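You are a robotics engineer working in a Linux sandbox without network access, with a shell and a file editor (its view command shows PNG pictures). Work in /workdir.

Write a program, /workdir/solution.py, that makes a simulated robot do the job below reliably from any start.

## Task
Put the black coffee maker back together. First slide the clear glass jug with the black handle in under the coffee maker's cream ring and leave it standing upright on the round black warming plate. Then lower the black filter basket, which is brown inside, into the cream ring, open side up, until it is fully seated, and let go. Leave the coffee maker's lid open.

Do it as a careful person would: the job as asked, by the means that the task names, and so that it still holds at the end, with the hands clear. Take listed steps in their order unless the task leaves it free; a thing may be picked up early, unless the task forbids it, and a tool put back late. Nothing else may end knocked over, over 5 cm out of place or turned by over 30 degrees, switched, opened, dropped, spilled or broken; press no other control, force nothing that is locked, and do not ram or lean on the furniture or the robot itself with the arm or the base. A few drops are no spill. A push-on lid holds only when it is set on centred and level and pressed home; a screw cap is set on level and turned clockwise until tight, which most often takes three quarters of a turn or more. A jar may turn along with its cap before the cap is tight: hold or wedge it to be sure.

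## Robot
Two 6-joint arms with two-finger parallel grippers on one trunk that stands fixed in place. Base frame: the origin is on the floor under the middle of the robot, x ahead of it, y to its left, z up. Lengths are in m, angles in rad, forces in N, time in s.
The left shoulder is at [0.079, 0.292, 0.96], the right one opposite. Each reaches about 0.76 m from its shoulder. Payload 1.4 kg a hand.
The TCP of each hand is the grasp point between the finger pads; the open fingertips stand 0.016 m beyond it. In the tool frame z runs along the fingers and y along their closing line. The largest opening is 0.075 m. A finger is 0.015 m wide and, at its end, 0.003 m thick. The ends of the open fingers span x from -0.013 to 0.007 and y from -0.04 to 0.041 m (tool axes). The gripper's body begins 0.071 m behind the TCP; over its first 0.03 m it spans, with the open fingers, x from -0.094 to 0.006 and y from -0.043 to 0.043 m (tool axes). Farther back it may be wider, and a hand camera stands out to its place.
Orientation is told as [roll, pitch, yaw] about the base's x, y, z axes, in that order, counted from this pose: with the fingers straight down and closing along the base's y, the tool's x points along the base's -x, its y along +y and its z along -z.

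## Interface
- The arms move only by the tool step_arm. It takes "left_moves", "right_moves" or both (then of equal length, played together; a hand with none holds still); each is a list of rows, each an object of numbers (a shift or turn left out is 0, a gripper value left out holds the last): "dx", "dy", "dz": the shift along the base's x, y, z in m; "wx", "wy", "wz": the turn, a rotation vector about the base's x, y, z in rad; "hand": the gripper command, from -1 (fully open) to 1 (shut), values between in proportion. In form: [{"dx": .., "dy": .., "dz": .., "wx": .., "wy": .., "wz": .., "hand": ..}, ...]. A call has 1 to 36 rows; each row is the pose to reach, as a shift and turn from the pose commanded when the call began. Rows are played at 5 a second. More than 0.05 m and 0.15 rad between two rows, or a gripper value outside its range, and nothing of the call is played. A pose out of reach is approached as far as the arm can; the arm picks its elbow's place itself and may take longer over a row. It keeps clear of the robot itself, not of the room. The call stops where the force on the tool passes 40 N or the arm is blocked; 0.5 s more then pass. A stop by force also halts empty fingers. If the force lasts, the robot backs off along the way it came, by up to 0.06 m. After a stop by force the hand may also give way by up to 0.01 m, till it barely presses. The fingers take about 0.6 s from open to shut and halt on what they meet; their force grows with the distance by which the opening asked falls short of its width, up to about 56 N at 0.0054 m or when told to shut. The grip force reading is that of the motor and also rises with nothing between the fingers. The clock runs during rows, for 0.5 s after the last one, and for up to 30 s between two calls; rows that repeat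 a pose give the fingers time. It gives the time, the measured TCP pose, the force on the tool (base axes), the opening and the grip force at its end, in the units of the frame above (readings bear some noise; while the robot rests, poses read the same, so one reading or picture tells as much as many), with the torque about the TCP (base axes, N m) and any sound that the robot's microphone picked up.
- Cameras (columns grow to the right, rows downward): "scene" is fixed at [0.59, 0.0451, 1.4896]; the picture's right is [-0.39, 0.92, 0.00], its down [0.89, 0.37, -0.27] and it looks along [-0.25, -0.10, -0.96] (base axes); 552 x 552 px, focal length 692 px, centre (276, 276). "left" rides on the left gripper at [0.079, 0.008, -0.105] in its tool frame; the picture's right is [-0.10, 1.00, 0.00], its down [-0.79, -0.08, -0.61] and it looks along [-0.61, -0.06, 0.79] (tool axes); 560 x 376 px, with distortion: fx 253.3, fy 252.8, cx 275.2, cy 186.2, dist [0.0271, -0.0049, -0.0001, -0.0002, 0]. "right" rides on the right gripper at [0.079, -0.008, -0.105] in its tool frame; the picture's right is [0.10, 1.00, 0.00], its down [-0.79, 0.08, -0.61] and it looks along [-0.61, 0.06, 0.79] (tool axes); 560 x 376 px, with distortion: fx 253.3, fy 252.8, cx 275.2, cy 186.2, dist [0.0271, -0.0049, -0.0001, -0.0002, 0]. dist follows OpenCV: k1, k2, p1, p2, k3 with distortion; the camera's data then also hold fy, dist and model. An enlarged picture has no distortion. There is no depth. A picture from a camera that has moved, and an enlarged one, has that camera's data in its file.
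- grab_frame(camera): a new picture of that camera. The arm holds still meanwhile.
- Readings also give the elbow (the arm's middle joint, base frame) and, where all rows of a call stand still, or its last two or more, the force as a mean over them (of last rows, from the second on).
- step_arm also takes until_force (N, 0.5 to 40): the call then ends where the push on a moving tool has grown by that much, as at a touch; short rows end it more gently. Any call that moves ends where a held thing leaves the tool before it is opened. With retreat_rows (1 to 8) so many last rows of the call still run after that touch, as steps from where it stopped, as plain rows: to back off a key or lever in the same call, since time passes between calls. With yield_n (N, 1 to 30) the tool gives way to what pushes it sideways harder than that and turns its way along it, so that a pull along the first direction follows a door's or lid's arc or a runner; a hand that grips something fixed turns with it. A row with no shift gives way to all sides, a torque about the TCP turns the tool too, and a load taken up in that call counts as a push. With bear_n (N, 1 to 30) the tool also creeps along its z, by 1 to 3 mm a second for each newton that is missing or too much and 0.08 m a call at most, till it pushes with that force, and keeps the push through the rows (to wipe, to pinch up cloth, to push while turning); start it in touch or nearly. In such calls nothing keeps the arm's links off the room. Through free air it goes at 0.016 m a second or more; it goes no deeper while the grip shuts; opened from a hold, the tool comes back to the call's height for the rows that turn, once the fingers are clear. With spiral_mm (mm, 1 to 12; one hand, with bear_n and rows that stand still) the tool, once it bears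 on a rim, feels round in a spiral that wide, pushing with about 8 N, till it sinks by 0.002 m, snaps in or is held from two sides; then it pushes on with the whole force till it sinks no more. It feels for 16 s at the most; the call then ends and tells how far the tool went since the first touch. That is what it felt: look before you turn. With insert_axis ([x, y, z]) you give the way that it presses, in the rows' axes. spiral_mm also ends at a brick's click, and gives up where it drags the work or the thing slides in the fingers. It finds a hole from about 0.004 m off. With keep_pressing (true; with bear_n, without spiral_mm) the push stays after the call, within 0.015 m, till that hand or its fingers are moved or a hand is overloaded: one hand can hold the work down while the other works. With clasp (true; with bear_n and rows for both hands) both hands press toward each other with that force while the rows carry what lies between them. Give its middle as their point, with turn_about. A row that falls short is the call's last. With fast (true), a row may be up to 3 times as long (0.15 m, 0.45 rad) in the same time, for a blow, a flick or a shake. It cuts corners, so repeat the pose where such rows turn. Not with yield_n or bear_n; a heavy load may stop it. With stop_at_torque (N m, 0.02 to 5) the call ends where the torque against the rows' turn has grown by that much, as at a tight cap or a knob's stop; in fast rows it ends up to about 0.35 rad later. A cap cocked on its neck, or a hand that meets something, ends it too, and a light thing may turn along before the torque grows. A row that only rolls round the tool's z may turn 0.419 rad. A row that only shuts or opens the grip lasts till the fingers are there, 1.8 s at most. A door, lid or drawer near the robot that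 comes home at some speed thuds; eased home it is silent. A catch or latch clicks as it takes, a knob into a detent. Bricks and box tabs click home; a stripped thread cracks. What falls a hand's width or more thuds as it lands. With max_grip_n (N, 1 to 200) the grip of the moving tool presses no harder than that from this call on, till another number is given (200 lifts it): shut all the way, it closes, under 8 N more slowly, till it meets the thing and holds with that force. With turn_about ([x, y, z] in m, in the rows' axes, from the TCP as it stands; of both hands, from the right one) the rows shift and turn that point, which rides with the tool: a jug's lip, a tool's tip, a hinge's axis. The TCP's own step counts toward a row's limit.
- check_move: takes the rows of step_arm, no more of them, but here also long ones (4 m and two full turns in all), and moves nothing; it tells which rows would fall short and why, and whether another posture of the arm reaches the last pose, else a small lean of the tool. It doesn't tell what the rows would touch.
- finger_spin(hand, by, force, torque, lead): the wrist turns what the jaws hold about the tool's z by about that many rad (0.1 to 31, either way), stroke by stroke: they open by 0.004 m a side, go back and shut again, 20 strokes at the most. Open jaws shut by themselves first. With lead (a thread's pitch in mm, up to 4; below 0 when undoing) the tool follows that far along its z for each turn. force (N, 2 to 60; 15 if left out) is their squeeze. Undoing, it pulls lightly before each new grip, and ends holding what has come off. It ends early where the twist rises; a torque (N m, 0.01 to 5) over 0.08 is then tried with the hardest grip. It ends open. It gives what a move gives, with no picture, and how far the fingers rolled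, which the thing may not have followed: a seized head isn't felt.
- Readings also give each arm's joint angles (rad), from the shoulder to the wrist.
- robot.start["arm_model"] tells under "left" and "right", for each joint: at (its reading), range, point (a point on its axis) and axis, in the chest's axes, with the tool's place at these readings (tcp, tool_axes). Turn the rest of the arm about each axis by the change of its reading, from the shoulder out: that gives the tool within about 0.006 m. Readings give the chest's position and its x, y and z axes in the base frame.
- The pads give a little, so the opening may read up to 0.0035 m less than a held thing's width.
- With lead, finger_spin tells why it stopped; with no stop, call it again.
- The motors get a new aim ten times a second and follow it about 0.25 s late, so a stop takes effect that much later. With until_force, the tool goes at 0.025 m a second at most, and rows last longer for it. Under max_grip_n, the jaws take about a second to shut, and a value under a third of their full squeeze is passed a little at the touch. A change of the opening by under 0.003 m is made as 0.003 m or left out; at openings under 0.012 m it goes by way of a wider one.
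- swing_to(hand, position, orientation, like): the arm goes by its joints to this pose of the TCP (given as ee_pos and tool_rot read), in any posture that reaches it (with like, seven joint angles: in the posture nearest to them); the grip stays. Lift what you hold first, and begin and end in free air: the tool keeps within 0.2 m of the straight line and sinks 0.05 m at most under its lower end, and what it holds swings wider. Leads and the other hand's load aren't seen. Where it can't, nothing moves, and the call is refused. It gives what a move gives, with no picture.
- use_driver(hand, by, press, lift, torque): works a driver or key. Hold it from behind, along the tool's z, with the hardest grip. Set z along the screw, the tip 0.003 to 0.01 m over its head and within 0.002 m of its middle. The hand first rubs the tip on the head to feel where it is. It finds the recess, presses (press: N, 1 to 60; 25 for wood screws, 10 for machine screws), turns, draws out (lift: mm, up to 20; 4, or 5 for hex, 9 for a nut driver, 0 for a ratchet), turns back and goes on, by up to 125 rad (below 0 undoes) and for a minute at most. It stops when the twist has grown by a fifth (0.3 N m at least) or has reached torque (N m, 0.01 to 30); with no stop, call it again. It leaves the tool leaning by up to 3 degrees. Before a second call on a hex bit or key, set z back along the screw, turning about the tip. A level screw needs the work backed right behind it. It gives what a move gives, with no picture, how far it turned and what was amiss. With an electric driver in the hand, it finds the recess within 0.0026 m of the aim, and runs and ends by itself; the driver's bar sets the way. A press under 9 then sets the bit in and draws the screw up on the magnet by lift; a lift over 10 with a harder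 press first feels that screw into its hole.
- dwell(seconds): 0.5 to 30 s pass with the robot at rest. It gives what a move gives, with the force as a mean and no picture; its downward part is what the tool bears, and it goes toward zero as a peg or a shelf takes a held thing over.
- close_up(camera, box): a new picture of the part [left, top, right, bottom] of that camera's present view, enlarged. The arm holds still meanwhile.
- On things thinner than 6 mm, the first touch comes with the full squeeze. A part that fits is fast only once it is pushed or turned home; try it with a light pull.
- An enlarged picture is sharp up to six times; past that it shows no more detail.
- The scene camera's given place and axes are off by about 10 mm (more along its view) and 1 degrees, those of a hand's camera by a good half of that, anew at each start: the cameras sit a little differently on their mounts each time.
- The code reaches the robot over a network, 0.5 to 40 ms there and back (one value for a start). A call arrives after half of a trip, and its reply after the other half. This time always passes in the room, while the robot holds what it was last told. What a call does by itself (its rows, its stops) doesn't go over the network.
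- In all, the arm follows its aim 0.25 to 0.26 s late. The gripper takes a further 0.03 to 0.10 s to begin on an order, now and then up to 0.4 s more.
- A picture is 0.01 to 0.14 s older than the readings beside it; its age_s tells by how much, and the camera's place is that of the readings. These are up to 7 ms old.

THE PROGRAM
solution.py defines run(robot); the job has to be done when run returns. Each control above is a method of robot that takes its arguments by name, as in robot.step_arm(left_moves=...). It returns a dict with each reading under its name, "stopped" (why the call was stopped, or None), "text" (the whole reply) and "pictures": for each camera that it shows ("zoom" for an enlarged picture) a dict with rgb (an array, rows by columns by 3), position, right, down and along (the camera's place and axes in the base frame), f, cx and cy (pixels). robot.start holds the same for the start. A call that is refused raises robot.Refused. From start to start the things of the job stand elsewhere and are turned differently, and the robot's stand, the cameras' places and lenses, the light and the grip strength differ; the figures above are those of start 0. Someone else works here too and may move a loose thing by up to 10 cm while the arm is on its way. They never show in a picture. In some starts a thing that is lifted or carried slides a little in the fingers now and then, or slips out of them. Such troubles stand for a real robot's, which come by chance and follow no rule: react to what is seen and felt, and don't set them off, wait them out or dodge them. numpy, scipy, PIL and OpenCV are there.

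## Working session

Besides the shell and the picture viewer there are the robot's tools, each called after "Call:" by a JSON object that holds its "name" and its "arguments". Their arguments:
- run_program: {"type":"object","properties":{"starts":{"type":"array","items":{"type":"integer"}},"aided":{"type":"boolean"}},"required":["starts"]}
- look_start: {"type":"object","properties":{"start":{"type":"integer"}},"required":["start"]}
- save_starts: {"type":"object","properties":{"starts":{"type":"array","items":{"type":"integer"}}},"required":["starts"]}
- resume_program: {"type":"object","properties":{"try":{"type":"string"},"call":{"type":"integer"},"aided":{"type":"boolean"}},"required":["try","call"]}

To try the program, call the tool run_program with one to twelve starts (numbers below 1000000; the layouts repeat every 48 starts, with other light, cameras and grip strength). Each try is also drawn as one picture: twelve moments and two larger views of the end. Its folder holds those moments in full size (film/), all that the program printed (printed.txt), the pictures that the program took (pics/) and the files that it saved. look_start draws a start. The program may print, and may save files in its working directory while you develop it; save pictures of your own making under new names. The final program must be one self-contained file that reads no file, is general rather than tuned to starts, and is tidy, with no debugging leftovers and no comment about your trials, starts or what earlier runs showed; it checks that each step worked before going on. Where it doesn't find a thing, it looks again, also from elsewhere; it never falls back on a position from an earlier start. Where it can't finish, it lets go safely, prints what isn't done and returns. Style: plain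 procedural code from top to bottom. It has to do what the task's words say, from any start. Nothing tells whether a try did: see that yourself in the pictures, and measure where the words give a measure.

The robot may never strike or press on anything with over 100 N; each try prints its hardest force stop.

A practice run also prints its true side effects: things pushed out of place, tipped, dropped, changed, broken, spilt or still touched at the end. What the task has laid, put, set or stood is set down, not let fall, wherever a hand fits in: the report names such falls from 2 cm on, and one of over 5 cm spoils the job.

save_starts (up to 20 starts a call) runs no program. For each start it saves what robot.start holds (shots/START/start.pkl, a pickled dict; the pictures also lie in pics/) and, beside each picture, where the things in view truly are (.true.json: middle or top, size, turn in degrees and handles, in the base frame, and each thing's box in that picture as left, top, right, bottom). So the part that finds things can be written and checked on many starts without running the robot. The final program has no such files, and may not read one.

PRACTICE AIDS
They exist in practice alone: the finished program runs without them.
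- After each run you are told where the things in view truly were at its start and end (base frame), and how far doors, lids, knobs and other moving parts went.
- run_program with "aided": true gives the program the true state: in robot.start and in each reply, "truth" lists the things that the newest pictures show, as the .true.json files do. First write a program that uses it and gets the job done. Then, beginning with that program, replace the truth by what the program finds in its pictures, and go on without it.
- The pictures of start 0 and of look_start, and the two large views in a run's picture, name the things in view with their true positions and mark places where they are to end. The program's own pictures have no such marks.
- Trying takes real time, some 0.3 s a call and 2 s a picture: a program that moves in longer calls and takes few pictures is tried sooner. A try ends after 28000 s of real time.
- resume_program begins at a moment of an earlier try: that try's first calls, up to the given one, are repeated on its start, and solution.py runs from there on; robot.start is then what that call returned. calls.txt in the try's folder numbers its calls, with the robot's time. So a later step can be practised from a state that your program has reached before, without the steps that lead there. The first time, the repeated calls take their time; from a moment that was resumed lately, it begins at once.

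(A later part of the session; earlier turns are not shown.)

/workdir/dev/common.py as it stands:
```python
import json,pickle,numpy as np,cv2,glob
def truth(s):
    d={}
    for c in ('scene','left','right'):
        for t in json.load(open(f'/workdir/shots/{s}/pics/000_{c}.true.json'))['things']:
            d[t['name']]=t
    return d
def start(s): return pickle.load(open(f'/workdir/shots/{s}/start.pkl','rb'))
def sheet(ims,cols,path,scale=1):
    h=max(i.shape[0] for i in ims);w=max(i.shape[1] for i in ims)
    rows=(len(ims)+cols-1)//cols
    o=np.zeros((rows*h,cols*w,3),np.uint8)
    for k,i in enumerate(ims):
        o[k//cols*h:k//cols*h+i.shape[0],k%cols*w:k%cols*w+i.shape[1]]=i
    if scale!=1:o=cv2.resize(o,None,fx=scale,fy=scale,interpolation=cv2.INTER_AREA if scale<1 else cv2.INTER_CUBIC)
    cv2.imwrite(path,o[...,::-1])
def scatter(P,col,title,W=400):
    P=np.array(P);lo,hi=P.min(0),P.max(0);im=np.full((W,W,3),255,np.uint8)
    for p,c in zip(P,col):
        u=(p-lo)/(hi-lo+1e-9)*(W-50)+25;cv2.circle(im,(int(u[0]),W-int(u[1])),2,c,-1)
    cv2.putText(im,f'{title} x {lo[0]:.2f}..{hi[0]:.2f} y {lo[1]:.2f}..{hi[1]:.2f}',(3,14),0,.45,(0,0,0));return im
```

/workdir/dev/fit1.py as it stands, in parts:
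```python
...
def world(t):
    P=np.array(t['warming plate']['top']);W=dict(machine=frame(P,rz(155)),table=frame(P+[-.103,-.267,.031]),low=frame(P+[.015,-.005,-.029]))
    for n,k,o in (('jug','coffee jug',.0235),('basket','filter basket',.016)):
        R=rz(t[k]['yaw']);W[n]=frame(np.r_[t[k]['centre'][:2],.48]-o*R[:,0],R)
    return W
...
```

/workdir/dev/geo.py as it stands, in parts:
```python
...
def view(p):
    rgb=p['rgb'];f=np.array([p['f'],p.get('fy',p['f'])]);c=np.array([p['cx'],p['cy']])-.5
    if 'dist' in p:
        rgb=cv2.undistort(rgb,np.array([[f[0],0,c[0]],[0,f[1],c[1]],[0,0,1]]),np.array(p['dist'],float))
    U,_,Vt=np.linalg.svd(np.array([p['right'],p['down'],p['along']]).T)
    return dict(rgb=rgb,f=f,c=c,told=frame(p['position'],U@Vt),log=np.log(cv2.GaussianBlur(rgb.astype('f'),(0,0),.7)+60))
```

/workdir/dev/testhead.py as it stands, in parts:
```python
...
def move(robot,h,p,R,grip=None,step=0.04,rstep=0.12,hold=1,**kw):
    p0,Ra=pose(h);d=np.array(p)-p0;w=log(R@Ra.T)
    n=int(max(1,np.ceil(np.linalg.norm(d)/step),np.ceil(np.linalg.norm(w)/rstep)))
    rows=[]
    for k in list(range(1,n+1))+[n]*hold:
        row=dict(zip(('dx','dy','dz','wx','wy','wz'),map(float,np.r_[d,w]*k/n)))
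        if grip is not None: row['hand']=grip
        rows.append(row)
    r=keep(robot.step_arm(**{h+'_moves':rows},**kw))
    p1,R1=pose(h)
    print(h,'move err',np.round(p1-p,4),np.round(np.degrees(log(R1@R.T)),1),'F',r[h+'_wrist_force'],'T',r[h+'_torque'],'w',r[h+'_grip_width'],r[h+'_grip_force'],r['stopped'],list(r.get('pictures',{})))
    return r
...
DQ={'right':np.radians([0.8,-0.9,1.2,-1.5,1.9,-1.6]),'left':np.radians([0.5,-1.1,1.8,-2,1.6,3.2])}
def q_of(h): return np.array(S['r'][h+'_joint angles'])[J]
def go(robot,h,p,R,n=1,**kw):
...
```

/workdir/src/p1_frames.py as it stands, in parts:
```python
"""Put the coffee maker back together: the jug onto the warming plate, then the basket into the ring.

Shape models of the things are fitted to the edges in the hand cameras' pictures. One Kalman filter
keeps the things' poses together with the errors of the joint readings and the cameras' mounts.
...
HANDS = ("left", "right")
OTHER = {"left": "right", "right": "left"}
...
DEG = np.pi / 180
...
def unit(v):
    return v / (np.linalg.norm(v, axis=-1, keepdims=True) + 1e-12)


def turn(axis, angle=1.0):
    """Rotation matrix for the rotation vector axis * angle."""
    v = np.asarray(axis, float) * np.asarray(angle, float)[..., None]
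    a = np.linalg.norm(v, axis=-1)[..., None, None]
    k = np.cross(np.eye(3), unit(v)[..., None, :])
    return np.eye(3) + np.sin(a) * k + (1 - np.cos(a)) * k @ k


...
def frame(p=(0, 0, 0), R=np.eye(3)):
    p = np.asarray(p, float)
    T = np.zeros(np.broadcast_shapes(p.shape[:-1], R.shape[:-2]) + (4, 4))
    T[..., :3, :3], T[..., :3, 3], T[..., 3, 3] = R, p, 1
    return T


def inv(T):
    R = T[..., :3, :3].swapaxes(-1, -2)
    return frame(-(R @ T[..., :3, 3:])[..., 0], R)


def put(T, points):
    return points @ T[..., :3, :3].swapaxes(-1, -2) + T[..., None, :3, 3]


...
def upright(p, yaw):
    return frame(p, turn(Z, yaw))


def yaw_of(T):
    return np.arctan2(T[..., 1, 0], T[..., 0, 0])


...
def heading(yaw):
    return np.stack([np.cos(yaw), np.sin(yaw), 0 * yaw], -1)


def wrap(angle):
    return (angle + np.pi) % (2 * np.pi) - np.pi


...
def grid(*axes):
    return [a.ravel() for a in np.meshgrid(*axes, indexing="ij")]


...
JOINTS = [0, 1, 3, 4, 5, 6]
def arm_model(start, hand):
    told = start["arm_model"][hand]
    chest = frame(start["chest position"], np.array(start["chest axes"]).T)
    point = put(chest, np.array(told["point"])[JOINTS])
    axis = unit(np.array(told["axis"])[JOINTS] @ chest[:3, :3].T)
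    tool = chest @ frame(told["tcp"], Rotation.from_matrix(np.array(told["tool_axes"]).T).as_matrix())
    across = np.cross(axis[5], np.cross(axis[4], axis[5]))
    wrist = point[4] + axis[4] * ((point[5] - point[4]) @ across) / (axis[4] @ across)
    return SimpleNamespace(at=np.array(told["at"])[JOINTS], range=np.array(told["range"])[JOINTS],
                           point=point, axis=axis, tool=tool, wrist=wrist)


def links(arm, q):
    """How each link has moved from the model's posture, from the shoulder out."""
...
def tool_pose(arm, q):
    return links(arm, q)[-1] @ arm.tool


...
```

View /workdir/view/a.png

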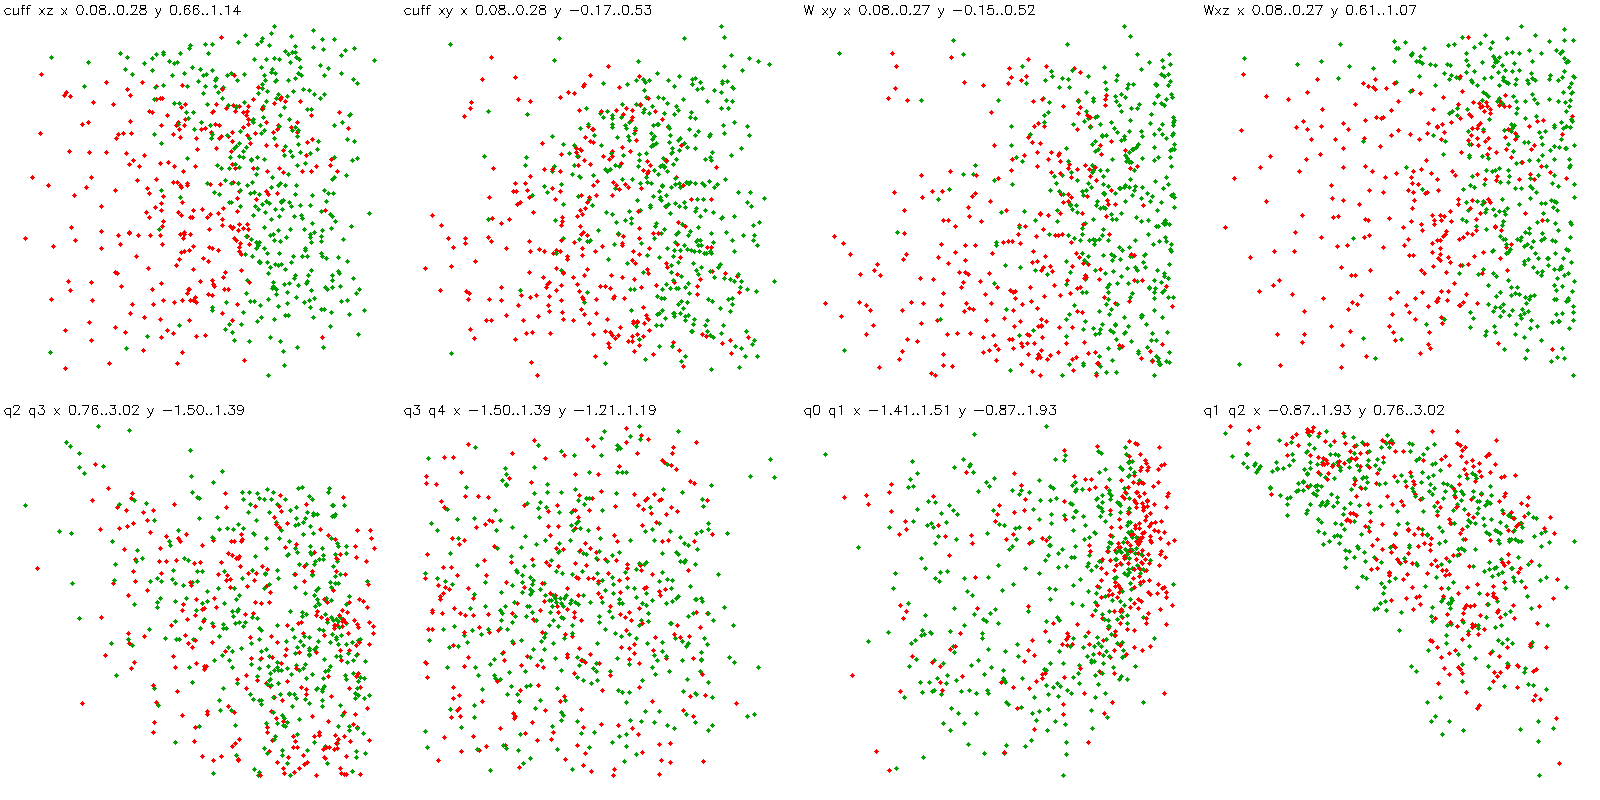

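```bash
cd /workdir; cat > /tmp/t.py <<'E'
import sys;sys.path[:0]=['/workdir/src','/workdir/dev']
from p1_frames import *
from common import *
from scipy.optimize import minimize
out,fr,A=pickle.load(open('/workdir/runs/009_start0/probe.pkl','rb'))
P=[];bad=[];Q=[]
for h,q,t in out:
    a=A[h];L=links(a,q);bad.append('short' in t);k=1 if h=='left' else -1;T=L[5]@a.tool
    cuff=put(L[3],a.point[3][None])[0];W=put(L[5],a.wrist[None])[0];el=put(L[1],a.point[2][None])[0];m=put(L[3],a.point[4][None])[0]
    P.append(np.array([cuff,W,m,2*W-m,(el+cuff)/2,el,*put(T,np.array([[.087,0,-.115],[-.044,0,-.09]]))])*[1,k,1]);Q.append(q)
P=np.array(P);bad=np.array(bad);Q=np.array(Q)
ims=[]
for lo,hi in ((.6,.72),(.72,.84),(.84,.95),(.95,1.1)):
  for j,n in ((1,'W'),(0,'cuff')):
    k=(P[:,1,2]>lo)&(P[:,1,2]<hi)
    ims.append(scatter(np.r_[P[k,j,:2],[[.08,-.17],[.28,.55]]],[(255,0,0) if b else (0,160,0) for b in bad[k]]+[(0,0,0)]*2,f'{n} z{lo}'))
sheet(ims[0::2]+ims[1::2],4,'/workdir/view/a.png')
E
python /tmp/t.py
```

```text
(no output)
```

View /workdir/view/a.png

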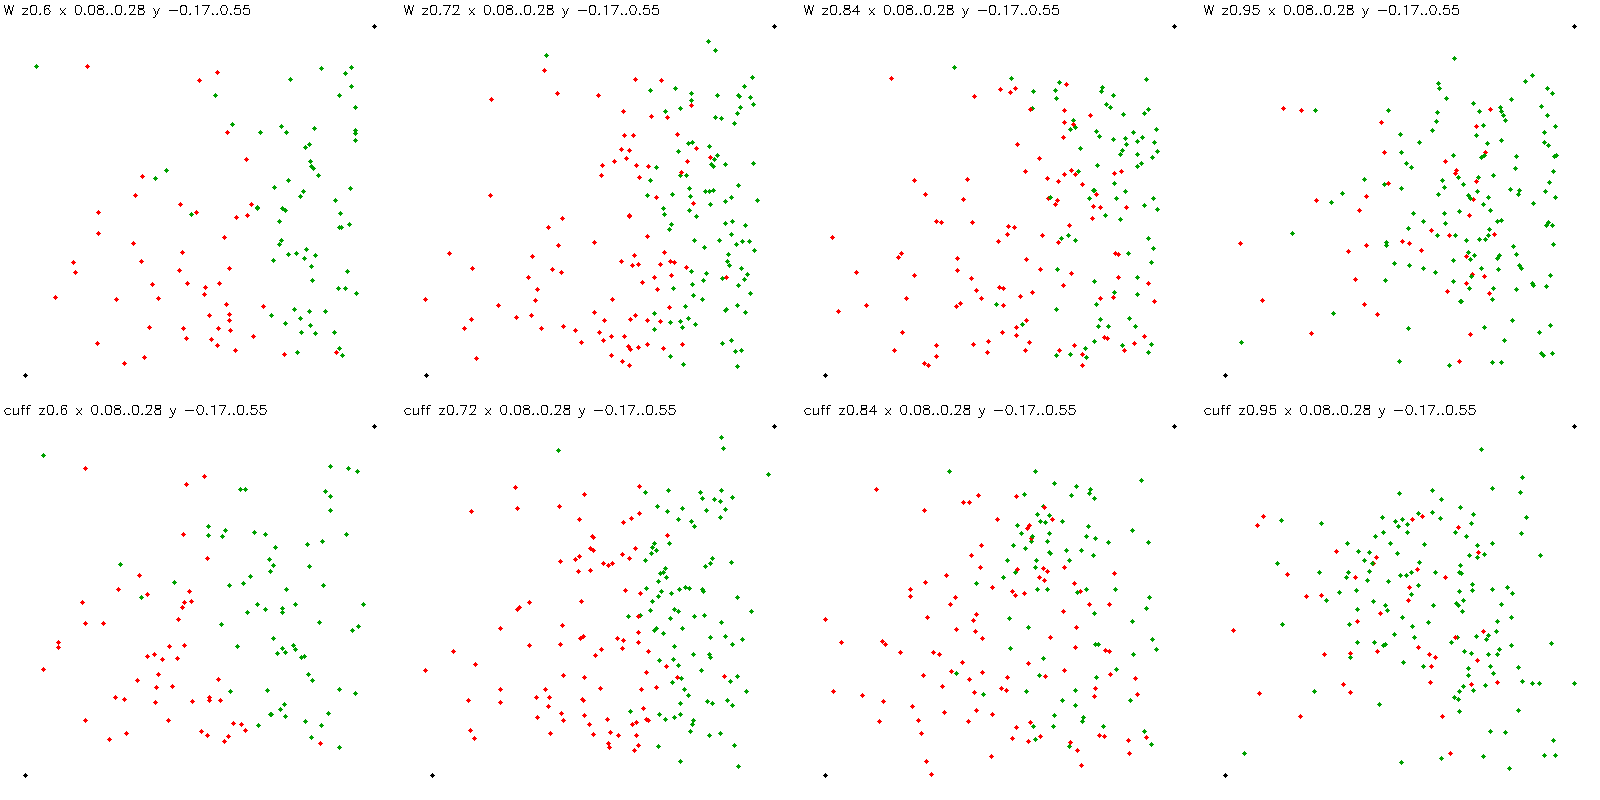

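```bash
cd /workdir; cat > /tmp/t.py <<'E'
import sys;sys.path[:0]=['/workdir/src','/workdir/dev']
from p1_frames import *
from common import *
from scipy.optimize import differential_evolution
out,fr,A=pickle.load(open('/workdir/runs/009_start0/probe.pkl','rb'))
P=[];bad=[];Q=[];TX=[]
for h,q,t in out:
    a=A[h];L=links(a,q);b='short' in t and '4' in t.split('(')[0];bad.append(b);k=1 if h=='left' else -1;T=L[5]@a.tool
    cuff=put(L[3],a.point[3][None])[0];W=put(L[5],a.wrist[None])[0];el=put(L[1],a.point[2][None])[0];m=put(L[3],a.point[4][None])[0]
    P.append(np.array([cuff,W,m,*put(T,np.array([[.087,0,-.115],[-.044,0,-.09]])),*[el+(cuff-el)*u for u in (.2,.4,.6,.8)]])*[1,k,1]);Q.append(q);TX.append(t)
P=np.array(P);bad=np.array(bad);Q=np.array(Q);print(bad.sum(),sum('short' in t for t in TX))
def box(P,x,y,z0,z1):
    d=np.stack([abs(P[...,0])-x,abs(P[...,1])-y,abs(P[...,2]-(z0+z1)/2)-(z1-z0)/2],-1)
    return np.linalg.norm(d.clip(0),axis=-1)+d.max(-1).clip(None,0)
def cl(p):
    r=np.r_[p[:5],[p[5]]*4]
    return (np.minimum(box(P,p[6],p[7],p[8],p[9]),box(P,p[10],p[11],0,.8))-r).min(1)
def loss(p): return np.minimum(np.logaddexp(0,cl(p)*np.where(bad,1,-1)/.004),3).sum()
r=differential_evolution(loss,[(.02,.09)]*6+[(.08,.2),(.3,.45),(.6,.9),(.85,1),(.05,.2),(.03,.3)],seed=0,maxiter=250,popsize=10,tol=1e-3)
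c=cl(r.x);print(r.fun,r.x.round(3),((c>0)&bad).sum(),((c<0)&~bad).sum())
for i in np.nonzero((c>0.004)&bad)[0]:print(c[i].round(3),Q[i].round(2),P[i,0].round(2),P[i,1].round(2),TX[i][28:130])
E
python /tmp/t.py | cut -c1-200 | head -40
```

```text
278 278
76.33293225788755 [0.045 0.023 0.068 0.021 0.056 0.029 0.159 0.428 0.784 0.851 0.097 0.164] 19 13
0.09 [ 0.34 -0.49  2.58  0.74  1.48 -0.26] [0.19 0.25 1.12] [0.21 0.25 1.05] row 4 (row 4: the arm would meet the robot's body; short by 0.009 m and 0.017 rad; no clear posture re
0.029 [ 0.06 -0.12  2.72  0.48  1.64  0.89] [0.22 0.29 1.04] [0.23 0.29 0.97] row 4 (row 4: the arm would meet the robot's body; short by 0.007 m and 0.035 rad; no clear posture re
0.004 [ 0.89  0.7   2.55 -0.24  2.13  1.32] [0.2  0.13 0.91] [0.21 0.12 0.84] row 3, 4 (row 3: the arm would meet the robot's body; short by 0.017 m and 0.07 rad; another posture o
0.006 [0.95 0.93 2.07 0.11 1.62 0.94] [0.25 0.03 0.89] [0.25 0.03 0.81] row 4 (row 4: the arm would meet the robot's body; short by 0.075 m and 0.07 rad; another posture of t
0.006 [0.9  0.39 2.39 0.57 2.46 1.83] [0.22 0.09 1.  ] [0.21 0.11 0.92] row 4 (row 4: the arm would meet the robot's body; short by 0.012 m and 0.332 rad; no clear posture re
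0.007 [1.   0.14 2.41 0.72 1.96 1.89] [0.19 0.09 1.05] [0.19 0.1  0.98] row 4 (row 4: the arm would meet the robot's body; short by 0.016 m and 0.14 rad; no clear posture rea
0.004 [ 0.26  0.05  2.8  -0.18  2.    0.68] [0.22 0.26 1.01] [0.25 0.25 0.94]  row 4 (row 4: the arm would meet the robot's body; short by 0.005 m and 0.035 rad; no clear posture r
0.005 [1.13 1.81 0.84 0.21 2.46 1.21] [ 0.25 -0.1   0.71] [ 0.26 -0.12  0.64]  row 4 (row 4: the arm would meet the robot's body; short by 0.005 m and 0.017 rad; no clear posture r
0.014 [1.02 0.82 2.16 0.23 1.88 1.77] [0.22 0.03 0.91] [0.22 0.04 0.84]  row 3, 4 (row 3: the arm would meet the robot's body; short by 0.012 m and 0.035 rad; another posture
0.026 [0.88 0.11 2.42 0.68 1.82 1.84] [0.21 0.12 1.06] [0.21 0.12 0.98]  row 4 (row 4: the arm would meet the robot's body; short by 0.011 m and 0.087 rad; no clear posture r
0.039 [ 1.11  0.3   2.1   0.43  1.52 -0.17] [0.2  0.02 1.07] [0.21 0.   1.  ]  row 4 (row 4: the arm would meet the robot's body; short by 0.01 m and 0.035 rad; no clear posture re
0.004 [-0.38  0.89  2.83 -0.98  1.68  0.24] [0.19 0.35 0.89] [0.22 0.36 0.82]  row 4 (row 4: the arm would meet the robot's body; short by 0.004 m and 0.017 rad; no clear posture r
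0.006 [-0.26 -0.07  2.78  0.29  1.74  0.85] [0.21 0.34 1.03] [0.22 0.34 0.95]  row 4 (row 4: the arm would meet the robot's body; short by 0.009 m and 0.052 rad; no clear posture r
```

```bash
cd /workdir; python - <<'E'
s=open('/tmp/t.py').read()
s=s.replace("P=np.array(P);bad=np.array(bad);Q=np.array(Q);","P=np.array(P);bad=np.array(bad);Q=np.array(Q);k=(Q[:,2]<2.55)&(P[:,1,2]<.9);P,bad,Q=P[k],bad[k],Q[k];TX=np.array(TX)[k];")
s=s.replace("m=put(L[3],a.point[4][None])[0]","m=put(L[3],a.point[4][None])[0];m2=m+cuff-W")
s=s.replace("[cuff,W,m,*put(T,np.array([[.087,0,-.115],[-.044,0,-.09]]))","[cuff,W,m,m2,*put(T,np.array([[.087,0,-.115]]))")
s=s.replace("np.where(bad,1,-1)/.004),3).sum()","np.where(bad,1,-1)/.003),4)@np.where(bad,2,1)")
open('/tmp/t.py','w').write(s)
E
python /tmp/t.py | cut -c1-200 | head -20
```

```text
130 130
27.98551159128909 [0.082 0.084 0.025 0.089 0.067 0.065 0.126 0.41  0.812 0.85  0.05  0.1  ] 2 7
```

```bash
cd /workdir/src; cat > p2_shapes.py <<'E'


# ---------------------------------------------------------------- shapes of the things
# Each thing has its own frame, z up. The machine's origin is the middle of the warming plate and
# its x points to the switch; the jug's x points to its handle and the basket's x to its tab.
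# "table" is the one that jug and basket stand on, "stand" the lower one under the machine.

HEIGHT = {"machine": 0.449, "table": 0.48, "stand": 0.42, "jug": 0.48, "basket": 0.48}
FIXED = ("machine", "table", "stand")
LOOSE = ("basket", "jug")
SEAT = {"jug": 0.0, "basket": 0.1545}       # height of the foot over the plate when in place
DARK, BROWN, GLASS, ROOM, TOP, CREAM = 0.0, 0.25, 0.35, 0.7, 0.75, 1.0


def loft(rings, shades, step=0.006):
    """Mesh through closed rings: its faces, and points along its edges with the two faces there."""
    rings = np.asarray(rings, float)
    ahead = np.roll(rings, -1, 1)
    quad = np.stack([rings[:-1], ahead[:-1], ahead[1:], rings[1:]], 2)
    normal = unit(np.cross(quad[:, :, 2] - quad[:, :, 0], quad[:, :, 3] - quad[:, :, 1]))
    face = np.concatenate([normal, np.broadcast_to(np.reshape(shades, (-1, 1, 1)), normal.shape[:2] + (1,))], 2)
    edge = np.r_[np.concatenate([rings[1:-1], ahead[1:-1], face[:-1], face[1:]], 2).reshape(-1, 14),
                 np.concatenate([rings[:-1], rings[1:], face, np.roll(face, 1, 1)], 2).reshape(-1, 14)]
    count = np.ceil(np.round(np.linalg.norm(edge[:, 3:6] - edge[:, :3], axis=1) / step, 2)).astype(int)
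    edge = np.repeat(edge, count, 0)
    part = np.concatenate([(np.arange(n) + 0.5) / n for n in count if n])[:, None]
    along = edge[:, 3:6] - edge[:, :3]
    return dict(quad=quad.reshape(-1, 4, 3), face=face.reshape(-1, 4), point=edge[:, :3] + part * along,
                tangent=unit(along), one=edge[:, 6:10], two=edge[:, 10:])


def lathe(profile, n=48):
    """Round body from rows of (radius, height, shade of the band that follows)."""
    circle = heading(np.arange(n) * 2 * np.pi / n) * (1 + (np.pi / n) ** 2 / 4)
    return loft([r * circle + z * Z for r, z, _ in profile], [shade for _, _, shade in profile[:-1]])


def capped(rings, shade=DARK, step=0.006):
    rings = np.array(rings, float)
    return loft([0 * rings[0] + rings[0].mean(0), *rings, 0 * rings[-1] + rings[-1].mean(0)], shade, step)


def oblong(x0, x1, y0, y1, z, r=0.0):
    corners = np.array([[x1 - r, y1 - r, z], [x0 + r, y1 - r, z], [x0 + r, y0 + r, z], [x1 - r, y0 + r, z]])
    arcs = (np.arange(4)[:, None] + np.linspace(0, 1, 4 if r else 1)) * np.pi / 2
    return (corners[:, None] + r * heading(arcs)).reshape(-1, 3)


def block(x0, x1, y, z0, z1, r=0.0, T=np.eye(4)):
    return capped([put(T, oblong(x0, x1, -y, y, z, r)) for z in (z0, z1)])


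def rod(path, r, n=16):
    path = np.asarray(path, float)
    around = heading(np.arange(n) * 2 * np.pi / n)
    rings = []
    for p, d in zip(path, unit(np.gradient(path, axis=0))):
        side = unit(Y - d * d[1])
        rings.append(p + r * around @ np.array([side, np.cross(d, side), d]))
    return capped(rings)


def join(*parts):
    return {key: np.concatenate([part[key] for part in parts]) for key in parts[0]}


def table_mesh(r):
    return lathe([(0, -0.012, DARK), (r - 0.003, -0.012, DARK), (r, -0.009, DARK), (r, -0.003, DARK),
                  (r - 0.003, 0, DARK), (r - 0.0055, 0, TOP), (0, 0, TOP)], 72)


def make_meshes():
    ring = lathe([(0.0555, 0.16, CREAM), (0.0735, 0.16, CREAM), (0.0735, 0.2093, CREAM),
                  (0.0555, 0.2093, CREAM), (0.0555, 0.16, CREAM)])
    arc = heading(np.linspace(0, np.pi, 13))[:, :2] * 0.07 + (0, 0.152)
    hinge = frame((-0.152, 0, 0.261), turn(Y, -10 * DEG))
    lid = [put(hinge, np.array([(x, y, z) for y, z in [(0.07, 0.002), *arc, (-0.07, 0.002)]]))
           for x in (-0.006, 0.002)]
    machine = join(ring, capped(lid),
                   lathe([(0, -0.029, DARK), (0.0734, -0.029, DARK), (0.0734, -0.002, DARK), (0, -0.002, DARK)]),
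                   block(-0.15, 0, 0.0705, -0.029, -0.003, 0.012),
                   block(-0.15, -0.0724, 0.0705, -0.003, 0.074, 0.012),
                   block(-0.15, -0.0737, 0.072, 0.074, 0.2536, 0.029),
                   block(0, 0.025, 0.009, -0.004, 0.004, 0, frame((0.074, 0, 0.185), turn(Y, -25 * DEG))))
    basket = join(block(0.051, 0.0965, 0.0095, 0.072, 0.079),
                  lathe([(0, 0, DARK), (0.021, 0, DARK), (0.055, 0.0545, DARK), (0.0652, 0.0545, DARK),
                         (0.0652, 0.0606, DARK), (0.051, 0.0606, DARK), (0.051, 0.092, DARK),
                         (0.0495, 0.092, BROWN), (0.0495, 0.055, BROWN), (0.018, 0.004, BROWN), (0, 0.004, BROWN)]))
    bend = [(0.084 + 0.014 * np.sin(a), 0, 0.094 + 0.014 * np.cos(a)) for a in np.linspace(0, np.pi / 2, 5)]
    jug = join(rod([(0.056, 0, 0.107), (0.07, 0, 0.108), *bend, (0.098, 0, 0.084), (0.098, 0, 0.0305)], 0.007),
               lathe([(0, 0, GLASS), (0.05, 0, GLASS), (0.0567, 0.005, GLASS), (0.0587, 0.014, GLASS),
                      (0.0587, 0.088, GLASS), (0.0578, 0.098, DARK), (0.0543, 0.113, GLASS), (0.0494, 0.135, GLASS),
                      (0.0474, 0.135, GLASS), (0.056, 0.085, GLASS), (0.056, 0.005, GLASS), (0, 0.005, GLASS)]))
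    return dict(ring=ring, machine=machine, table=table_mesh(0.1651), stand=table_mesh(0.1701), basket=basket, jug=jug)


def finger_mesh(width):
    """Both fingers in the tool frame, from sections of (z, back x, front x, inner y, outer y)."""
    sections = [(-0.057, -0.094, 0.008, 0.002, 0.0225), (-0.047, -0.094, 0.007, 0.002, 0.0208),
                (-0.036, -0.058, 0.0067, 0.002, 0.0163), (-0.022, -0.041, 0.0065, 0.0017, 0.0108),
                (-0.011, -0.0305, 0.0063, 0.001, 0.0068), (0.003, -0.018, 0.0065, 0.0002, 0.004),
                (0.0142, -0.007, 0.0065, 0, 0.0025), (0.016, -0.005, 0.0045, 0, 0.0025)]
    return join(*[capped([oblong(x0, x1, *sorted(side * (width / 2 + np.array(ys))), z)
                          for z, x0, x1, *ys in sections], GLASS, 0.003) for side in (1, -1)])


MESH = make_meshes()
PALM = block(-0.094, 0.01, 0.062, -0.1, -0.056)

# For clearances, things are upright blocks (x from, x to, half width, z from, z to, corner radius) ...
SOLIDS = {
    "table": [(-0.166, 0.166, 0.166, -0.48, 0, 0.166)],
    "stand": [(-0.171, 0.171, 0.171, -0.42, 0, 0.171)],
    "machine": [(-0.074, 0.074, 0.074, 0.16, 0.21, 0.074), (-0.15, 0.074, 0.074, -0.03, 0, 0.07),
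                (-0.152, -0.073, 0.072, -0.03, 0.255, 0.012), (-0.2, -0.148, 0.07, 0.25, 0.48, 0),
                (0.07, 0.102, 0.012, 0.175, 0.205, 0)],
    "jug": [(-0.06, 0.06, 0.06, 0, 0.136, 0.06), (0.05, 0.105, 0.007, 0.028, 0.115, 0.007)],
    "basket": [(-0.066, 0.066, 0.066, 0.04, 0.061, 0.066), (-0.052, 0.052, 0.052, 0, 0.092, 0.052),
               (0.05, 0.097, 0.01, 0.071, 0.08, 0)],
    "body": [(-0.126, 0.126, 0.41, 0.812, 0.85, 0), (-0.055, 0.055, 0.1, 0, 0.85, 0)]}


def ball_ring(r, z, size):
    return [(*(r * d[:2]), z, size) for d in heading(np.arange(10) * np.pi / 5)]


# ... and whatever moves is a set of balls (x, y, z, radius).
BALLS = {
    "jug": np.array(ball_ring(0.045, 0.015, 0.015) + ball_ring(0.037, 0.07, 0.024) + ball_ring(0.04, 0.123, 0.013)
                    + [(0.098, 0, 0.035, 0.008), (0.098, 0, 0.07, 0.008), (0.095, 0, 0.105, 0.01)]),
    "basket": np.array(ball_ring(0.057, 0.058, 0.01) + ball_ring(0.042, 0.083, 0.01)
                       + [(0, 0, 0.028, 0.03), (0.087, 0, 0.076, 0.012)]),
    "palm": np.array([(x, y, -0.09, 0.023) for x in (-0.075, -0.013) for y in (-0.028, 0.028)]
                     + [(-0.044, 0, -0.125, 0.035), (0.087, 0, -0.115, 0.022), (0.04, 0, -0.11, 0.015)])}


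def finger_balls(width):
    spots = [(0, 0.012, 0.005), (0, -0.005, 0.006), (-0.017, -0.003, 0.005), (-0.03, -0.018, 0.007),
             (-0.002, -0.03, 0.009), (-0.05, -0.037, 0.009), (-0.07, -0.049, 0.01), (-0.086, -0.055, 0.011),
             (-0.004, -0.055, 0.012)]
    return np.array([(x, side * (width / 2 + r), z, r) for x, z, r in spots for side in (1, -1)])
E
cat > p3_see.py <<'E'


# ---------------------------------------------------------------- what is known, and how well
# The state holds six numbers for each of these names. Those of a hand are the errors of its joint
# readings, "play" is what they leave unexplained, all others are a shift and turn of a base pose.

NAMES = [hand + part for hand in HANDS for part in ("", " play", " camera")] + [*FIXED, *LOOSE]
SLOT = {name: slice(6 * i, 6 * i + 6) for i, name in enumerate(NAMES)}
SIZE = 6 * len(NAMES)
PLAY = np.repeat([0.0012, 0.3 * DEG], 3)


def new_state(robot):
    start = robot.start
    s = SimpleNamespace(robot=robot, read=dict(start), arm={}, base={}, parent={}, friction={},
                        x=np.zeros(SIZE), cov=1e-10 * np.eye(SIZE), random=np.random.default_rng(0))
    for hand in HANDS:
        arm = s.arm[hand] = arm_model(start, hand)
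        told = start["pictures"][hand]
        axes = Rotation.from_matrix(np.array([told["right"], told["down"], told["along"]]).T).as_matrix()
        assume(s, hand + " camera", inv(arm.tool) @ frame(told["position"], axes),
               (0.004, 0.003, 0.007, 0.7 * DEG, 0.7 * DEG, 0.7 * DEG), hand)
        s.cov[SLOT[hand], SLOT[hand]] = np.diag(np.square(np.array([1.2, 1.2, 1.6, 2, 2, 2.5]) * DEG))
        s.cov[SLOT[hand + " play"], SLOT[hand + " play"]] = np.diag(PLAY ** 2)
        s.friction[hand] = np.zeros(6)
    return s


def assume(s, name, T, spread, parent=None):
    """Begin anew with a thing at pose T, given in the frame of the hand that it rides on, if any."""
    k = SLOT[name]
    s.base[name], s.parent[name], s.x[k] = T, parent, 0
    s.cov[k, :] = s.cov[:, k] = 0
    s.cov[k, k] = np.diag(np.square(spread))


def loosen(s, name, spread):
    s.cov[SLOT[name], SLOT[name]] += np.diag(np.square(spread))


def readings(s, hand):
    return np.array(s.read[hand + "_joint angles"])[JOINTS]


def opening(s, hand):
    return s.read[hand + "_grip_width"]


def twist(x):
    return frame(x[..., :3], turn(x[..., 3:]))


def pose(s, name, x=None):
    """Where a hand's tool frame or a thing truly is, in the base frame."""
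    x = s.x if x is None else x
    if name in HANDS:
        return tool_pose(s.arm[name], readings(s, name) + x[..., SLOT[name]]) @ twist(x[..., SLOT[name + " play"]])
    T = s.base[name] @ twist(x[..., SLOT[name]])
    return pose(s, s.parent[name], x) @ T if s.parent[name] else T


def things(s):
    return [name for name in FIXED + LOOSE if name in s.base]


def held(s, hand):
    return next((name for name in LOOSE if s.parent.get(name) == hand), None)


# ---------------------------------------------------------------- fitting shapes to a picture's edges

def prepare(hand, picture):
    f = np.array([picture["f"], picture.get("fy", picture["f"])])
    centre = np.array([picture["cx"], picture["cy"]]) - 0.5
    lens = np.array([[f[0], 0, centre[0]], [0, f[1], centre[1]], [0, 0, 1]])
    rgb = cv2.undistort(picture["rgb"], lens, np.array(picture.get("dist", [0] * 5), float))
    level = np.log(cv2.GaussianBlur(rgb.astype("f"), (0, 0), 0.7) + 60)
    slope = np.stack(np.gradient(cv2.GaussianBlur(level.mean(2), (0, 0), 1.5))[::-1], -1)
    slope /= np.linalg.norm(slope, axis=-1, keepdims=True) + 0.015
    slope[[0, -1]] = slope[:, [0, -1]] = 0
    return SimpleNamespace(hand=hand, f=f, centre=centre, level=level, slope=slope, size=np.array(rgb.shape[1::-1]))


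def project(view, points):
    return points[..., :2] / np.maximum(points[..., 2:], 0.01) * view.f + view.centre


def from_camera(s, view, name, x=None):
    return inv(pose(s, view.hand + " camera", x)) @ pose(s, name, x)


def mesh_of(s, name):
    return finger_mesh(opening(s, name)) if name in HANDS else MESH[name]


def scenery(s, view):
    """All that may hide something from this camera, as pairs of a mesh and its pose in the camera's frame."""
    parts = [(mesh_of(s, name), from_camera(s, view, name)) for name in things(s) + list(HANDS)]
    parts += [(PALM, from_camera(s, view, hand)) for hand in HANDS]
    other = OTHER[view.hand]
    arm = s.arm[other]
    moved = links(arm, readings(s, other) + s.x[SLOT[other]])
    spine = [put(moved[i], p[None])[0] for i, p in ((1, arm.point[2]), (2, arm.point[3]), (5, arm.wrist))]
    spine.append(put(pose(s, other), np.array([[-0.044, 0, -0.09]]))[0])
    eye = inv(pose(s, view.hand + " camera"))
    return parts + [(rod(spine[i:i + 2], 0.045, 6), eye) for i in range(3)]


def front_faces(parts):
    quads, faces = [], []
    for mesh, T in parts:
        quad, normal = put(T, mesh["quad"]), mesh["face"][:, :3] @ T[:3, :3].T
        seen = ((normal * quad[:, 0]).sum(1) < 0) & (quad[:, :, 2].max(1) > 0.01)
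        quads.append(quad[seen])
        faces.append(np.c_[normal, mesh["face"][:, 3]][seen])
    quads = np.concatenate(quads)
    return quads, np.concatenate(faces), np.cross(quads, np.roll(quads, -1, 1)).transpose(1, 2, 0).astype("f")


def cast(faces, rays):
    """Depth and shade of the nearest face along each ray."""
    quads, face, sides = faces
    ray, hit = np.nonzero(np.all([rays.astype("f") @ side <= 1e-9 for side in sides], 0))
    along = (face[hit, :3] * quads[hit, 0]).sum(1) / ((face[hit, :3] * rays[ray]).sum(1) - 1e-12)
    order = np.argsort(-along)[:(along > 0).sum()]
    depth, shade = np.full(len(rays), 9.0), np.full(len(rays), ROOM)
    depth[ray[order]], shade[ray[order]] = along[order], face[hit[order], 3]
    return depth, shade


def outline(view, mesh, T, faces):
    """Visible edge points, their normals in the picture and whether these are known to point to the brighter side."""
    to_eye = inv(T)[:3, 3] - mesh["point"]
    one, two = mesh["one"], mesh["two"]
    sees_one, sees_two = (one[:, :3] * to_eye).sum(1) > 0, (two[:, :3] * to_eye).sum(1) > 0
    crease = (one[:, 3] == CREAM) & ((one[:, :3] * two[:, :3]).sum(1) < 0.5)
    spot = put(T, mesh["point"])
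    uv = project(view, spot)
    edge = (sees_one != sees_two) | (sees_one & (crease | (one[:, 3] != two[:, 3])))
    edge &= (spot[:, 2] > 0.02) & (uv > 6).all(1) & (uv < view.size - 7).all(1)
    spot, depth = spot[edge], spot[edge, 2:]
    normal = unit(np.cross(spot, mesh["tangent"][edge] @ T[:3, :3].T) * (1, 1, 0))
    (near, before), (far, after) = (cast(faces, (spot + gap * normal) / depth) for gap in (-0.0004, 0.0004))
    shows = (before != after) | (before == CREAM) | ((before == GLASS) & (abs(near - far) > 0.01))
    shows &= abs(np.minimum(near, far) - depth[:, 0]) < 0.008
    signed = (np.minimum(before, after) < GLASS) & (np.maximum(before, after) > GLASS)
    return mesh["point"][edge][shows], (normal[:, :2] * np.where(after > before, 1, -1)[:, None])[shows], signed[shows]


def agreement(view, uv, normal, signed):
    """How well the picture's slopes agree with sets of edge points, 1 at best."""
    at = np.rint(uv).astype(int).clip(0, view.size - 1)
    slope = view.slope[at[..., 1], at[..., 0]]
    along = slope[..., 0] * normal[:, 0] + slope[..., 1] * normal[:, 1]
    return np.where(signed, along, along ** 2).mean(-1)


def nearest_edges(view, uv, normal, signed, reach):
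    """For each point, the way along its normal to the likeliest edge (in pixels) and that edge's strength."""
    steps = np.arange(-reach - 1, reach + 1.1, 0.5)
    line = (uv[:, None] + steps[:, None] * normal[:, None]).astype("f")
    level = cv2.remap(view.level, line[..., 0], line[..., 1], cv2.INTER_LINEAR, borderMode=cv2.BORDER_REPLICATE)
    rise = level[:, 2:] - level[:, :-2]
    rise = np.where(signed[:, None], rise.mean(2), np.sqrt((rise ** 2).mean(2)))
    middle, steps = rise[:, 1:-1], steps[2:-2]
    peak = (middle >= rise[:, 2:]) & (middle > rise[:, :-2]) & (middle > 0.012)
    merit = peak * np.sqrt(middle.clip(0, 0.2)) * np.exp(-(steps / reach) ** 2)
    i, j = np.arange(len(uv)), merit.argmax(1)
    before, top, after = rise[i, j], rise[i, j + 1], rise[i, j + 2]
    offset = steps[j] + 0.5 * np.clip(0.5 * (before - after) / np.minimum(before - 2 * top + after, -1e-9), -0.5, 0.5)
    return offset, np.where(merit[i, j] > 0, np.clip(top / 0.05, 0, 1), 0)


def expected_edges(s, view, names):
    faces = front_faces(scenery(s, view))
    points, normal, signed = zip(*[outline(view, mesh_of(s, n), from_camera(s, view, n), faces) for n in names])
    return list(zip(names, points)), np.concatenate(normal), np.concatenate(signed)


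def linearise(s, view, points, root):
    """Pixels and depths of the edge points, and how the pixels move along each column of root."""
    x = s.x + np.r_[np.zeros((1, SIZE)), 0.01 * root.T]
    spot = np.concatenate([put(from_camera(s, view, name, x), p) for name, p in points], 1)
    uv = project(view, spot)
    return uv[0], spot[0, :, 2], (uv[1:] - uv[0]) / 0.01


def coarse_guess(s, view, points, normal, signed, root):
    """Try random states within the present doubt and narrow down on the best."""
    uv, _, moves = linearise(s, view, points, root)
    few = slice(None, None, 1 + len(uv) // 200)
    uv, moves = uv[few], moves[:, few].reshape(SIZE, -1)
    ways, pixels, _ = np.linalg.svd(moves / np.sqrt(len(uv)), full_matrices=False)
    ways, pixels = ways[:, :8], pixels[:8]
    best = np.zeros((1, 8))
    blur = 1.3 * pixels[0]
    while blur > 0.8:
        count = int(np.clip(30 * blur ** 2, 500, 6000))
        tries = best[s.random.integers(len(best), size=count)]
        tries = np.r_[best, tries + s.random.normal(size=(count, 8)) * np.minimum(1.3, blur / (pixels + 1e-9))]
        seen = uv.astype("f") + (tries.astype("f") @ (ways.T @ moves).astype("f")).reshape(len(tries), -1, 2)
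        merit = 100 * agreement(view, seen, normal[few].astype("f"), signed[few]) - 0.5 * (tries ** 2).sum(1)
        best = tries[np.argsort(-merit)[:1 + int(2 * blur)]]
        blur /= 2.2
    return ways @ best[0]


def fit(s, view, names, least):
    """Fit these things to the picture. Returns the share of their edges that was found there, or None if
    they are hardly in view. The state is changed only if that share is at least `least`."""
    before, root = s.x, np.linalg.cholesky(s.cov + 1e-12 * np.eye(SIZE))
    points, normal, signed = expected_edges(s, view, names)
    if len(normal) < 30:
        return None
    z = coarse_guess(s, view, points, normal, signed, root)
    s.x = before + root @ z
    points, normal, signed = expected_edges(s, view, names)
    share = None
    for reach in (5, 4, 3, 2, 2) if len(normal) >= 30 else ():
        uv, depth, moves = linearise(s, view, points, root)
        gain = (moves * normal).sum(2).T
        offset, strength = nearest_edges(view, uv, normal, signed, reach)
        noise = 8 * (0.5 ** 2 + (0.0004 * view.f[0] / depth) ** 2)
        share, wanted = (strength * (abs(offset) < 1.2)).mean(), offset + gain @ z
        for _ in range(3):
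            weight = strength / noise / (1 + ((wanted - gain @ z) / (reach / 2.5)) ** 2) ** 2
            certainty = gain.T @ (gain * weight[:, None]) + np.eye(SIZE)
            z = np.linalg.solve(certainty, gain.T @ (weight * wanted))
        s.x = before + root @ z
    if share is not None and share >= least:
        s.cov = root @ np.linalg.solve(certainty, root.T)
    else:
        s.x = before
    return share


def scan(s, view, name, poses, radius, heights=(0,)):
    """The best places for a shape among level shifts of the given poses, best first and well apart."""
    eye = inv(pose(s, view.hand + " camera"))
    step = max(0.003, 0.012 * np.linalg.norm(put(eye, poses[:1, :3, 3])))
    shifts = np.stack(grid(*[np.arange(-radius, radius + step / 2, step)] * 2, heights), 1)
    shifts = shifts[np.hypot(shifts[:, 0], shifts[:, 1]) <= radius]
    merits = np.zeros((len(poses), len(shifts)))
    for T, merit in zip(poses, merits):
        points, normal, signed = outline(view, MESH[name], eye @ T, front_faces([(MESH[name], eye @ T)]))
        if len(points) >= 20:
            few = slice(None, None, 1 + len(points) // 150)
            spot = put(eye @ T, points[few]).astype("f") + (shifts @ eye[:3, :3].T).astype("f")[:, None]
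            merit[:] = agreement(view, project(view, spot), normal[few], signed[few])
    best = []
    for _ in range(6):
        i, j = np.unravel_index(merits.argmax(), merits.shape)
        best.append((merits[i, j], frame(shifts[j]) @ poses[i]))
        alike = np.linalg.norm(poses[:, :3, :3] - poses[i, :3, :3], axis=(1, 2)) < 0.9
        merits[np.ix_(alike, np.linalg.norm((shifts - shifts[j])[:, :2], axis=1) < 0.025)] = -1
    return best
E
cd ..; cat > dev/lib.py <<'E'
import sys,glob,time
sys.path.insert(0,'/workdir/dev')
from common import *
for f in sorted(glob.glob('/workdir/src/p[0-9]_*.py')): exec(compile(open(f).read(),f,'exec'))
def world(t):
    P=np.array(t['warming plate']['top']);W=dict(machine=upright(P,155*DEG),table=upright(P+[-.1037,-.2666,.031],0.),stand=upright(P+[.038,.002,-.029],0.))
    for n,k,o in (('jug','coffee jug',.0235),('basket','filter basket',.016)):
        y=t[k]['yaw']*DEG;W[n]=upright(np.r_[t[k]['centre'][:2],.48]-o*heading(np.array(y)),y)
    return W
def overlay(s,view,scale=1,names=None):
    im=(255*(np.clip(np.exp(view.level)-60,0,255)/255.)**.7).astype(np.uint8);im=cv2.resize(im,None,fx=scale,fy=scale,interpolation=cv2.INTER_CUBIC)
    pts,n,sg=expected_edges(s,view,names or things(s)+[view.hand])
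    uv=np.concatenate([project(view,put(from_camera(s,view,k),p)) for k,p in pts])
    for (x,y),g in zip((uv+.5)*scale-.5,sg): cv2.circle(im,(int(x*16),int(y*16)),10,(255,0,0) if g else (0,80,255),-1,cv2.LINE_AA,4)
    return im
def fake(n): return new_state(SimpleNamespace(start=start(n)))
def err(s,W,n):
    T=pose(s,n);return np.r_[(T[:3,3]-W[n][:3,3])*1e3,wrap(yaw_of(T)-yaw_of(W[n]))/DEG].round(0).astype(int)
E
cat > /tmp/t.py <<'E'
exec(open('/workdir/dev/lib.py').read())
for n in range(0,36):
  W=world(truth(n));line=''
  for h in HANDS:
    s=fake(n);v=prepare(h,s.read['pictures'][h]);t=time.time();q=fit(s,v,[h],.3)
    line+=f' | {h} {q:.2f}'
    for name,z in (('ring',.449),('table',.48)):
        C=pose(s,h+' camera');d=C[:3,:3]@unit(np.array([0,-.3,1]));c=C[:3,3]+d*(z-C[2,3])/d[2]
        b=scan(s,v,name,frame(c)[None],.55,(-.04,0,.04));tr=W['machine' if name=='ring' else name][:3,3]
        e=[np.linalg.norm((T[:3,3]-tr)[:2]) for _,T in b];k=int(np.argmax(np.array(e)<.08)) if min(e)<.08 else -1
        line+=f' {name} #{k} {b[k][0]:.2f}/{b[0 if k else 1][0]:.2f}'
    line+=f' {time.time()-t:.1f}s'
  print(n,line,flush=True)
E
OMP_NUM_THREADS=1 python /tmp/t.py
```

```text
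0  | left 0.98 ring #0 0.56/0.43 table #0 0.23/0.21 1.5s | right 0.98 ring #0 0.52/0.45 table #3 0.14/0.20 1.4s
1  | left 0.77 ring #0 0.58/0.47 table #1 0.28/0.31 1.1s | right 0.95 ring #0 0.51/0.41 table #2 0.16/0.20 1.7s
2  | left 0.98 ring #0 0.52/0.46 table #0 0.40/0.30 1.0s | right 0.94 ring #0 0.43/0.36 table #0 0.21/0.14 1.9s
3  | left 0.97 ring #0 0.60/0.41 table #0 0.24/0.16 1.8s | right 0.94 ring #0 0.45/0.43 table #0 0.21/0.19 1.5s
4  | left 0.91 ring #0 0.53/0.44 table #1 0.27/0.31 1.2s | right 0.97 ring #0 0.48/0.44 table #0 0.29/0.16 1.1s
5  | left 0.98 ring #0 0.55/0.46 table #1 0.26/0.30 1.2s | right 0.97 ring #0 0.49/0.45 table #2 0.15/0.19 1.2s
6  | left 0.88 ring #0 0.54/0.42 table #0 0.37/0.26 1.8s | right 0.94 ring #0 0.54/0.44 table #0 0.28/0.23 1.4s
7  | left 0.86 ring #0 0.57/0.43 table #1 0.25/0.33 1.2s | right 0.98 ring #0 0.51/0.42 table #0 0.24/0.21 1.6s
8  | left 0.97 ring #0 0.56/0.42 table #0 0.24/0.22 1.2s | right 1.00 ring #0 0.46/0.41 table #0 0.13/0.13 1.5s
9  | left 0.99 ring #0 0.52/0.46 table #1 0.22/0.28 1.4s | right 1.00 ring #0 0.56/0.46 table #0 0.23/0.20 1.3s
10  | left 0.85 ring #0 0.48/0.45 table #0 0.31/0.25 1.0s | right 0.94 ring #-1 0.29/0.36 table #0 0.22/0.16 1.7s
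11  | left 0.97 ring #0 0.62/0.47 table #0 0.23/0.22 1.6s | right 0.93 ring #-1 0.31/0.32 table #0 0.26/0.25 1.2s
12  | left 0.95 ring #0 0.60/0.46 table #0 0.31/0.28 1.6s | right 0.98 ring #0 0.52/0.42 table #0 0.24/0.19 1.1s
13  | left 0.94 ring #0 0.52/0.44 table #0 0.41/0.29 1.4s | right 1.00 ring #0 0.54/0.45 table #1 0.20/0.24 1.2s
14  | left 0.93 ring #0 0.57/0.43 table #0 0.33/0.32 1.5s | right 0.95 ring #0 0.47/0.42 table #0 0.20/0.17 1.5s
15  | left 0.89 ring #0 0.53/0.42 table #1 0.29/0.32 1.5s | right 0.97 ring #0 0.49/0.49 table #1 0.14/0.18 1.1s
16  | left 0.96 ring #0 0.46/0.41 table #0 0.28/0.26 1.5s | right 0.90 ring #0 0.51/0.44 table #0 0.23/0.15 1.8s
17  | left 0.99 ring #0 0.51/0.47 table #1 0.26/0.30 1.4s | right 0.97 ring #0 0.52/0.42 table #0 0.28/0.20 1.1s
18  | left 0.87 ring #0 0.44/0.44 table #0 0.36/0.28 1.6s | right 1.00 ring #0 0.52/0.47 table #0 0.21/0.19 1.1s
19  | left 0.89 ring #0 0.54/0.45 table #0 0.29/0.28 1.5s | right 0.98 ring #0 0.55/0.48 table #0 0.21/0.19 1.4s
20  | left 0.88 ring #0 0.52/0.47 table #0 0.36/0.31 1.0s | right 0.98 ring #1 0.39/0.40 table #0 0.32/0.12 1.6s
21  | left 0.97 ring #0 0.55/0.41 table #1 0.21/0.24 1.3s | right 0.98 ring #0 0.49/0.39 table #1 0.16/0.24 1.1s
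22  | left 0.97 ring #0 0.43/0.37 table #0 0.24/0.23 1.8s | right 1.00 ring #0 0.48/0.47 table #2 0.13/0.18 1.3s
23  | left 0.92 ring #0 0.54/0.43 table #1 0.21/0.26 1.3s | right 0.94 ring #0 0.50/0.46 table #0 0.22/0.20 1.7s
24  | left 0.94 ring #0 0.51/0.38 table #1 0.23/0.31 1.5s | right 0.99 ring #0 0.52/0.44 table #2 0.12/0.23 1.0s
25  | left 0.98 ring #3 0.35/0.35 table #0 0.27/0.27 1.6s | right 0.86 ring #0 0.42/0.37 table #0 0.20/0.11 1.3s
26  | left 0.99 ring #0 0.53/0.39 table #1 0.23/0.25 1.8s | right 0.99 ring #0 0.48/0.47 table #1 0.20/0.25 1.5s
27  | left 0.91 ring #0 0.51/0.48 table #0 0.31/0.31 1.2s | right 0.90 ring #1 0.40/0.43 table #0 0.22/0.18 1.7s
28  | left 0.84 ring #0 0.52/0.44 table #0 0.35/0.23 1.5s | right 0.96 ring #0 0.53/0.50 table #1 0.16/0.19 1.0s
29  | left 0.96 ring #0 0.46/0.40 table #1 0.25/0.27 1.8s | right 0.97 ring #0 0.46/0.42 table #0 0.21/0.20 1.4s
30  | left 0.98 ring #0 0.48/0.47 table #0 0.34/0.26 1.2s | right 0.93 ring #-1 0.31/0.33 table #0 0.27/0.20 1.9s
31  | left 0.93 ring #0 0.50/0.40 table #1 0.20/0.35 1.5s | right 0.97 ring #0 0.52/0.44 table #3 0.14/0.22 1.4s
32  | left 0.93 ring #0 0.53/0.40 table #1 0.23/0.28 1.3s | right 0.98 ring #0 0.52/0.48 table #3 0.16/0.20 1.6s
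33  | left 0.96 ring #0 0.59/0.41 table #1 0.16/0.34 1.2s | right 0.97 ring #0 0.55/0.45 table #0 0.21/0.20 1.0s
34  | left 0.88 ring #0 0.51/0.42 table #1 0.22/0.27 1.6s | right 0.93 ring #0 0.50/0.45 table #1 0.19/0.20 1.1s
35  | left 0.89 ring #0 0.60/0.44 table #1 0.24/0.27 1.5s | right 0.98 ring #0 0.40/0.40 table #0 0.21/0.21 1.6s
```

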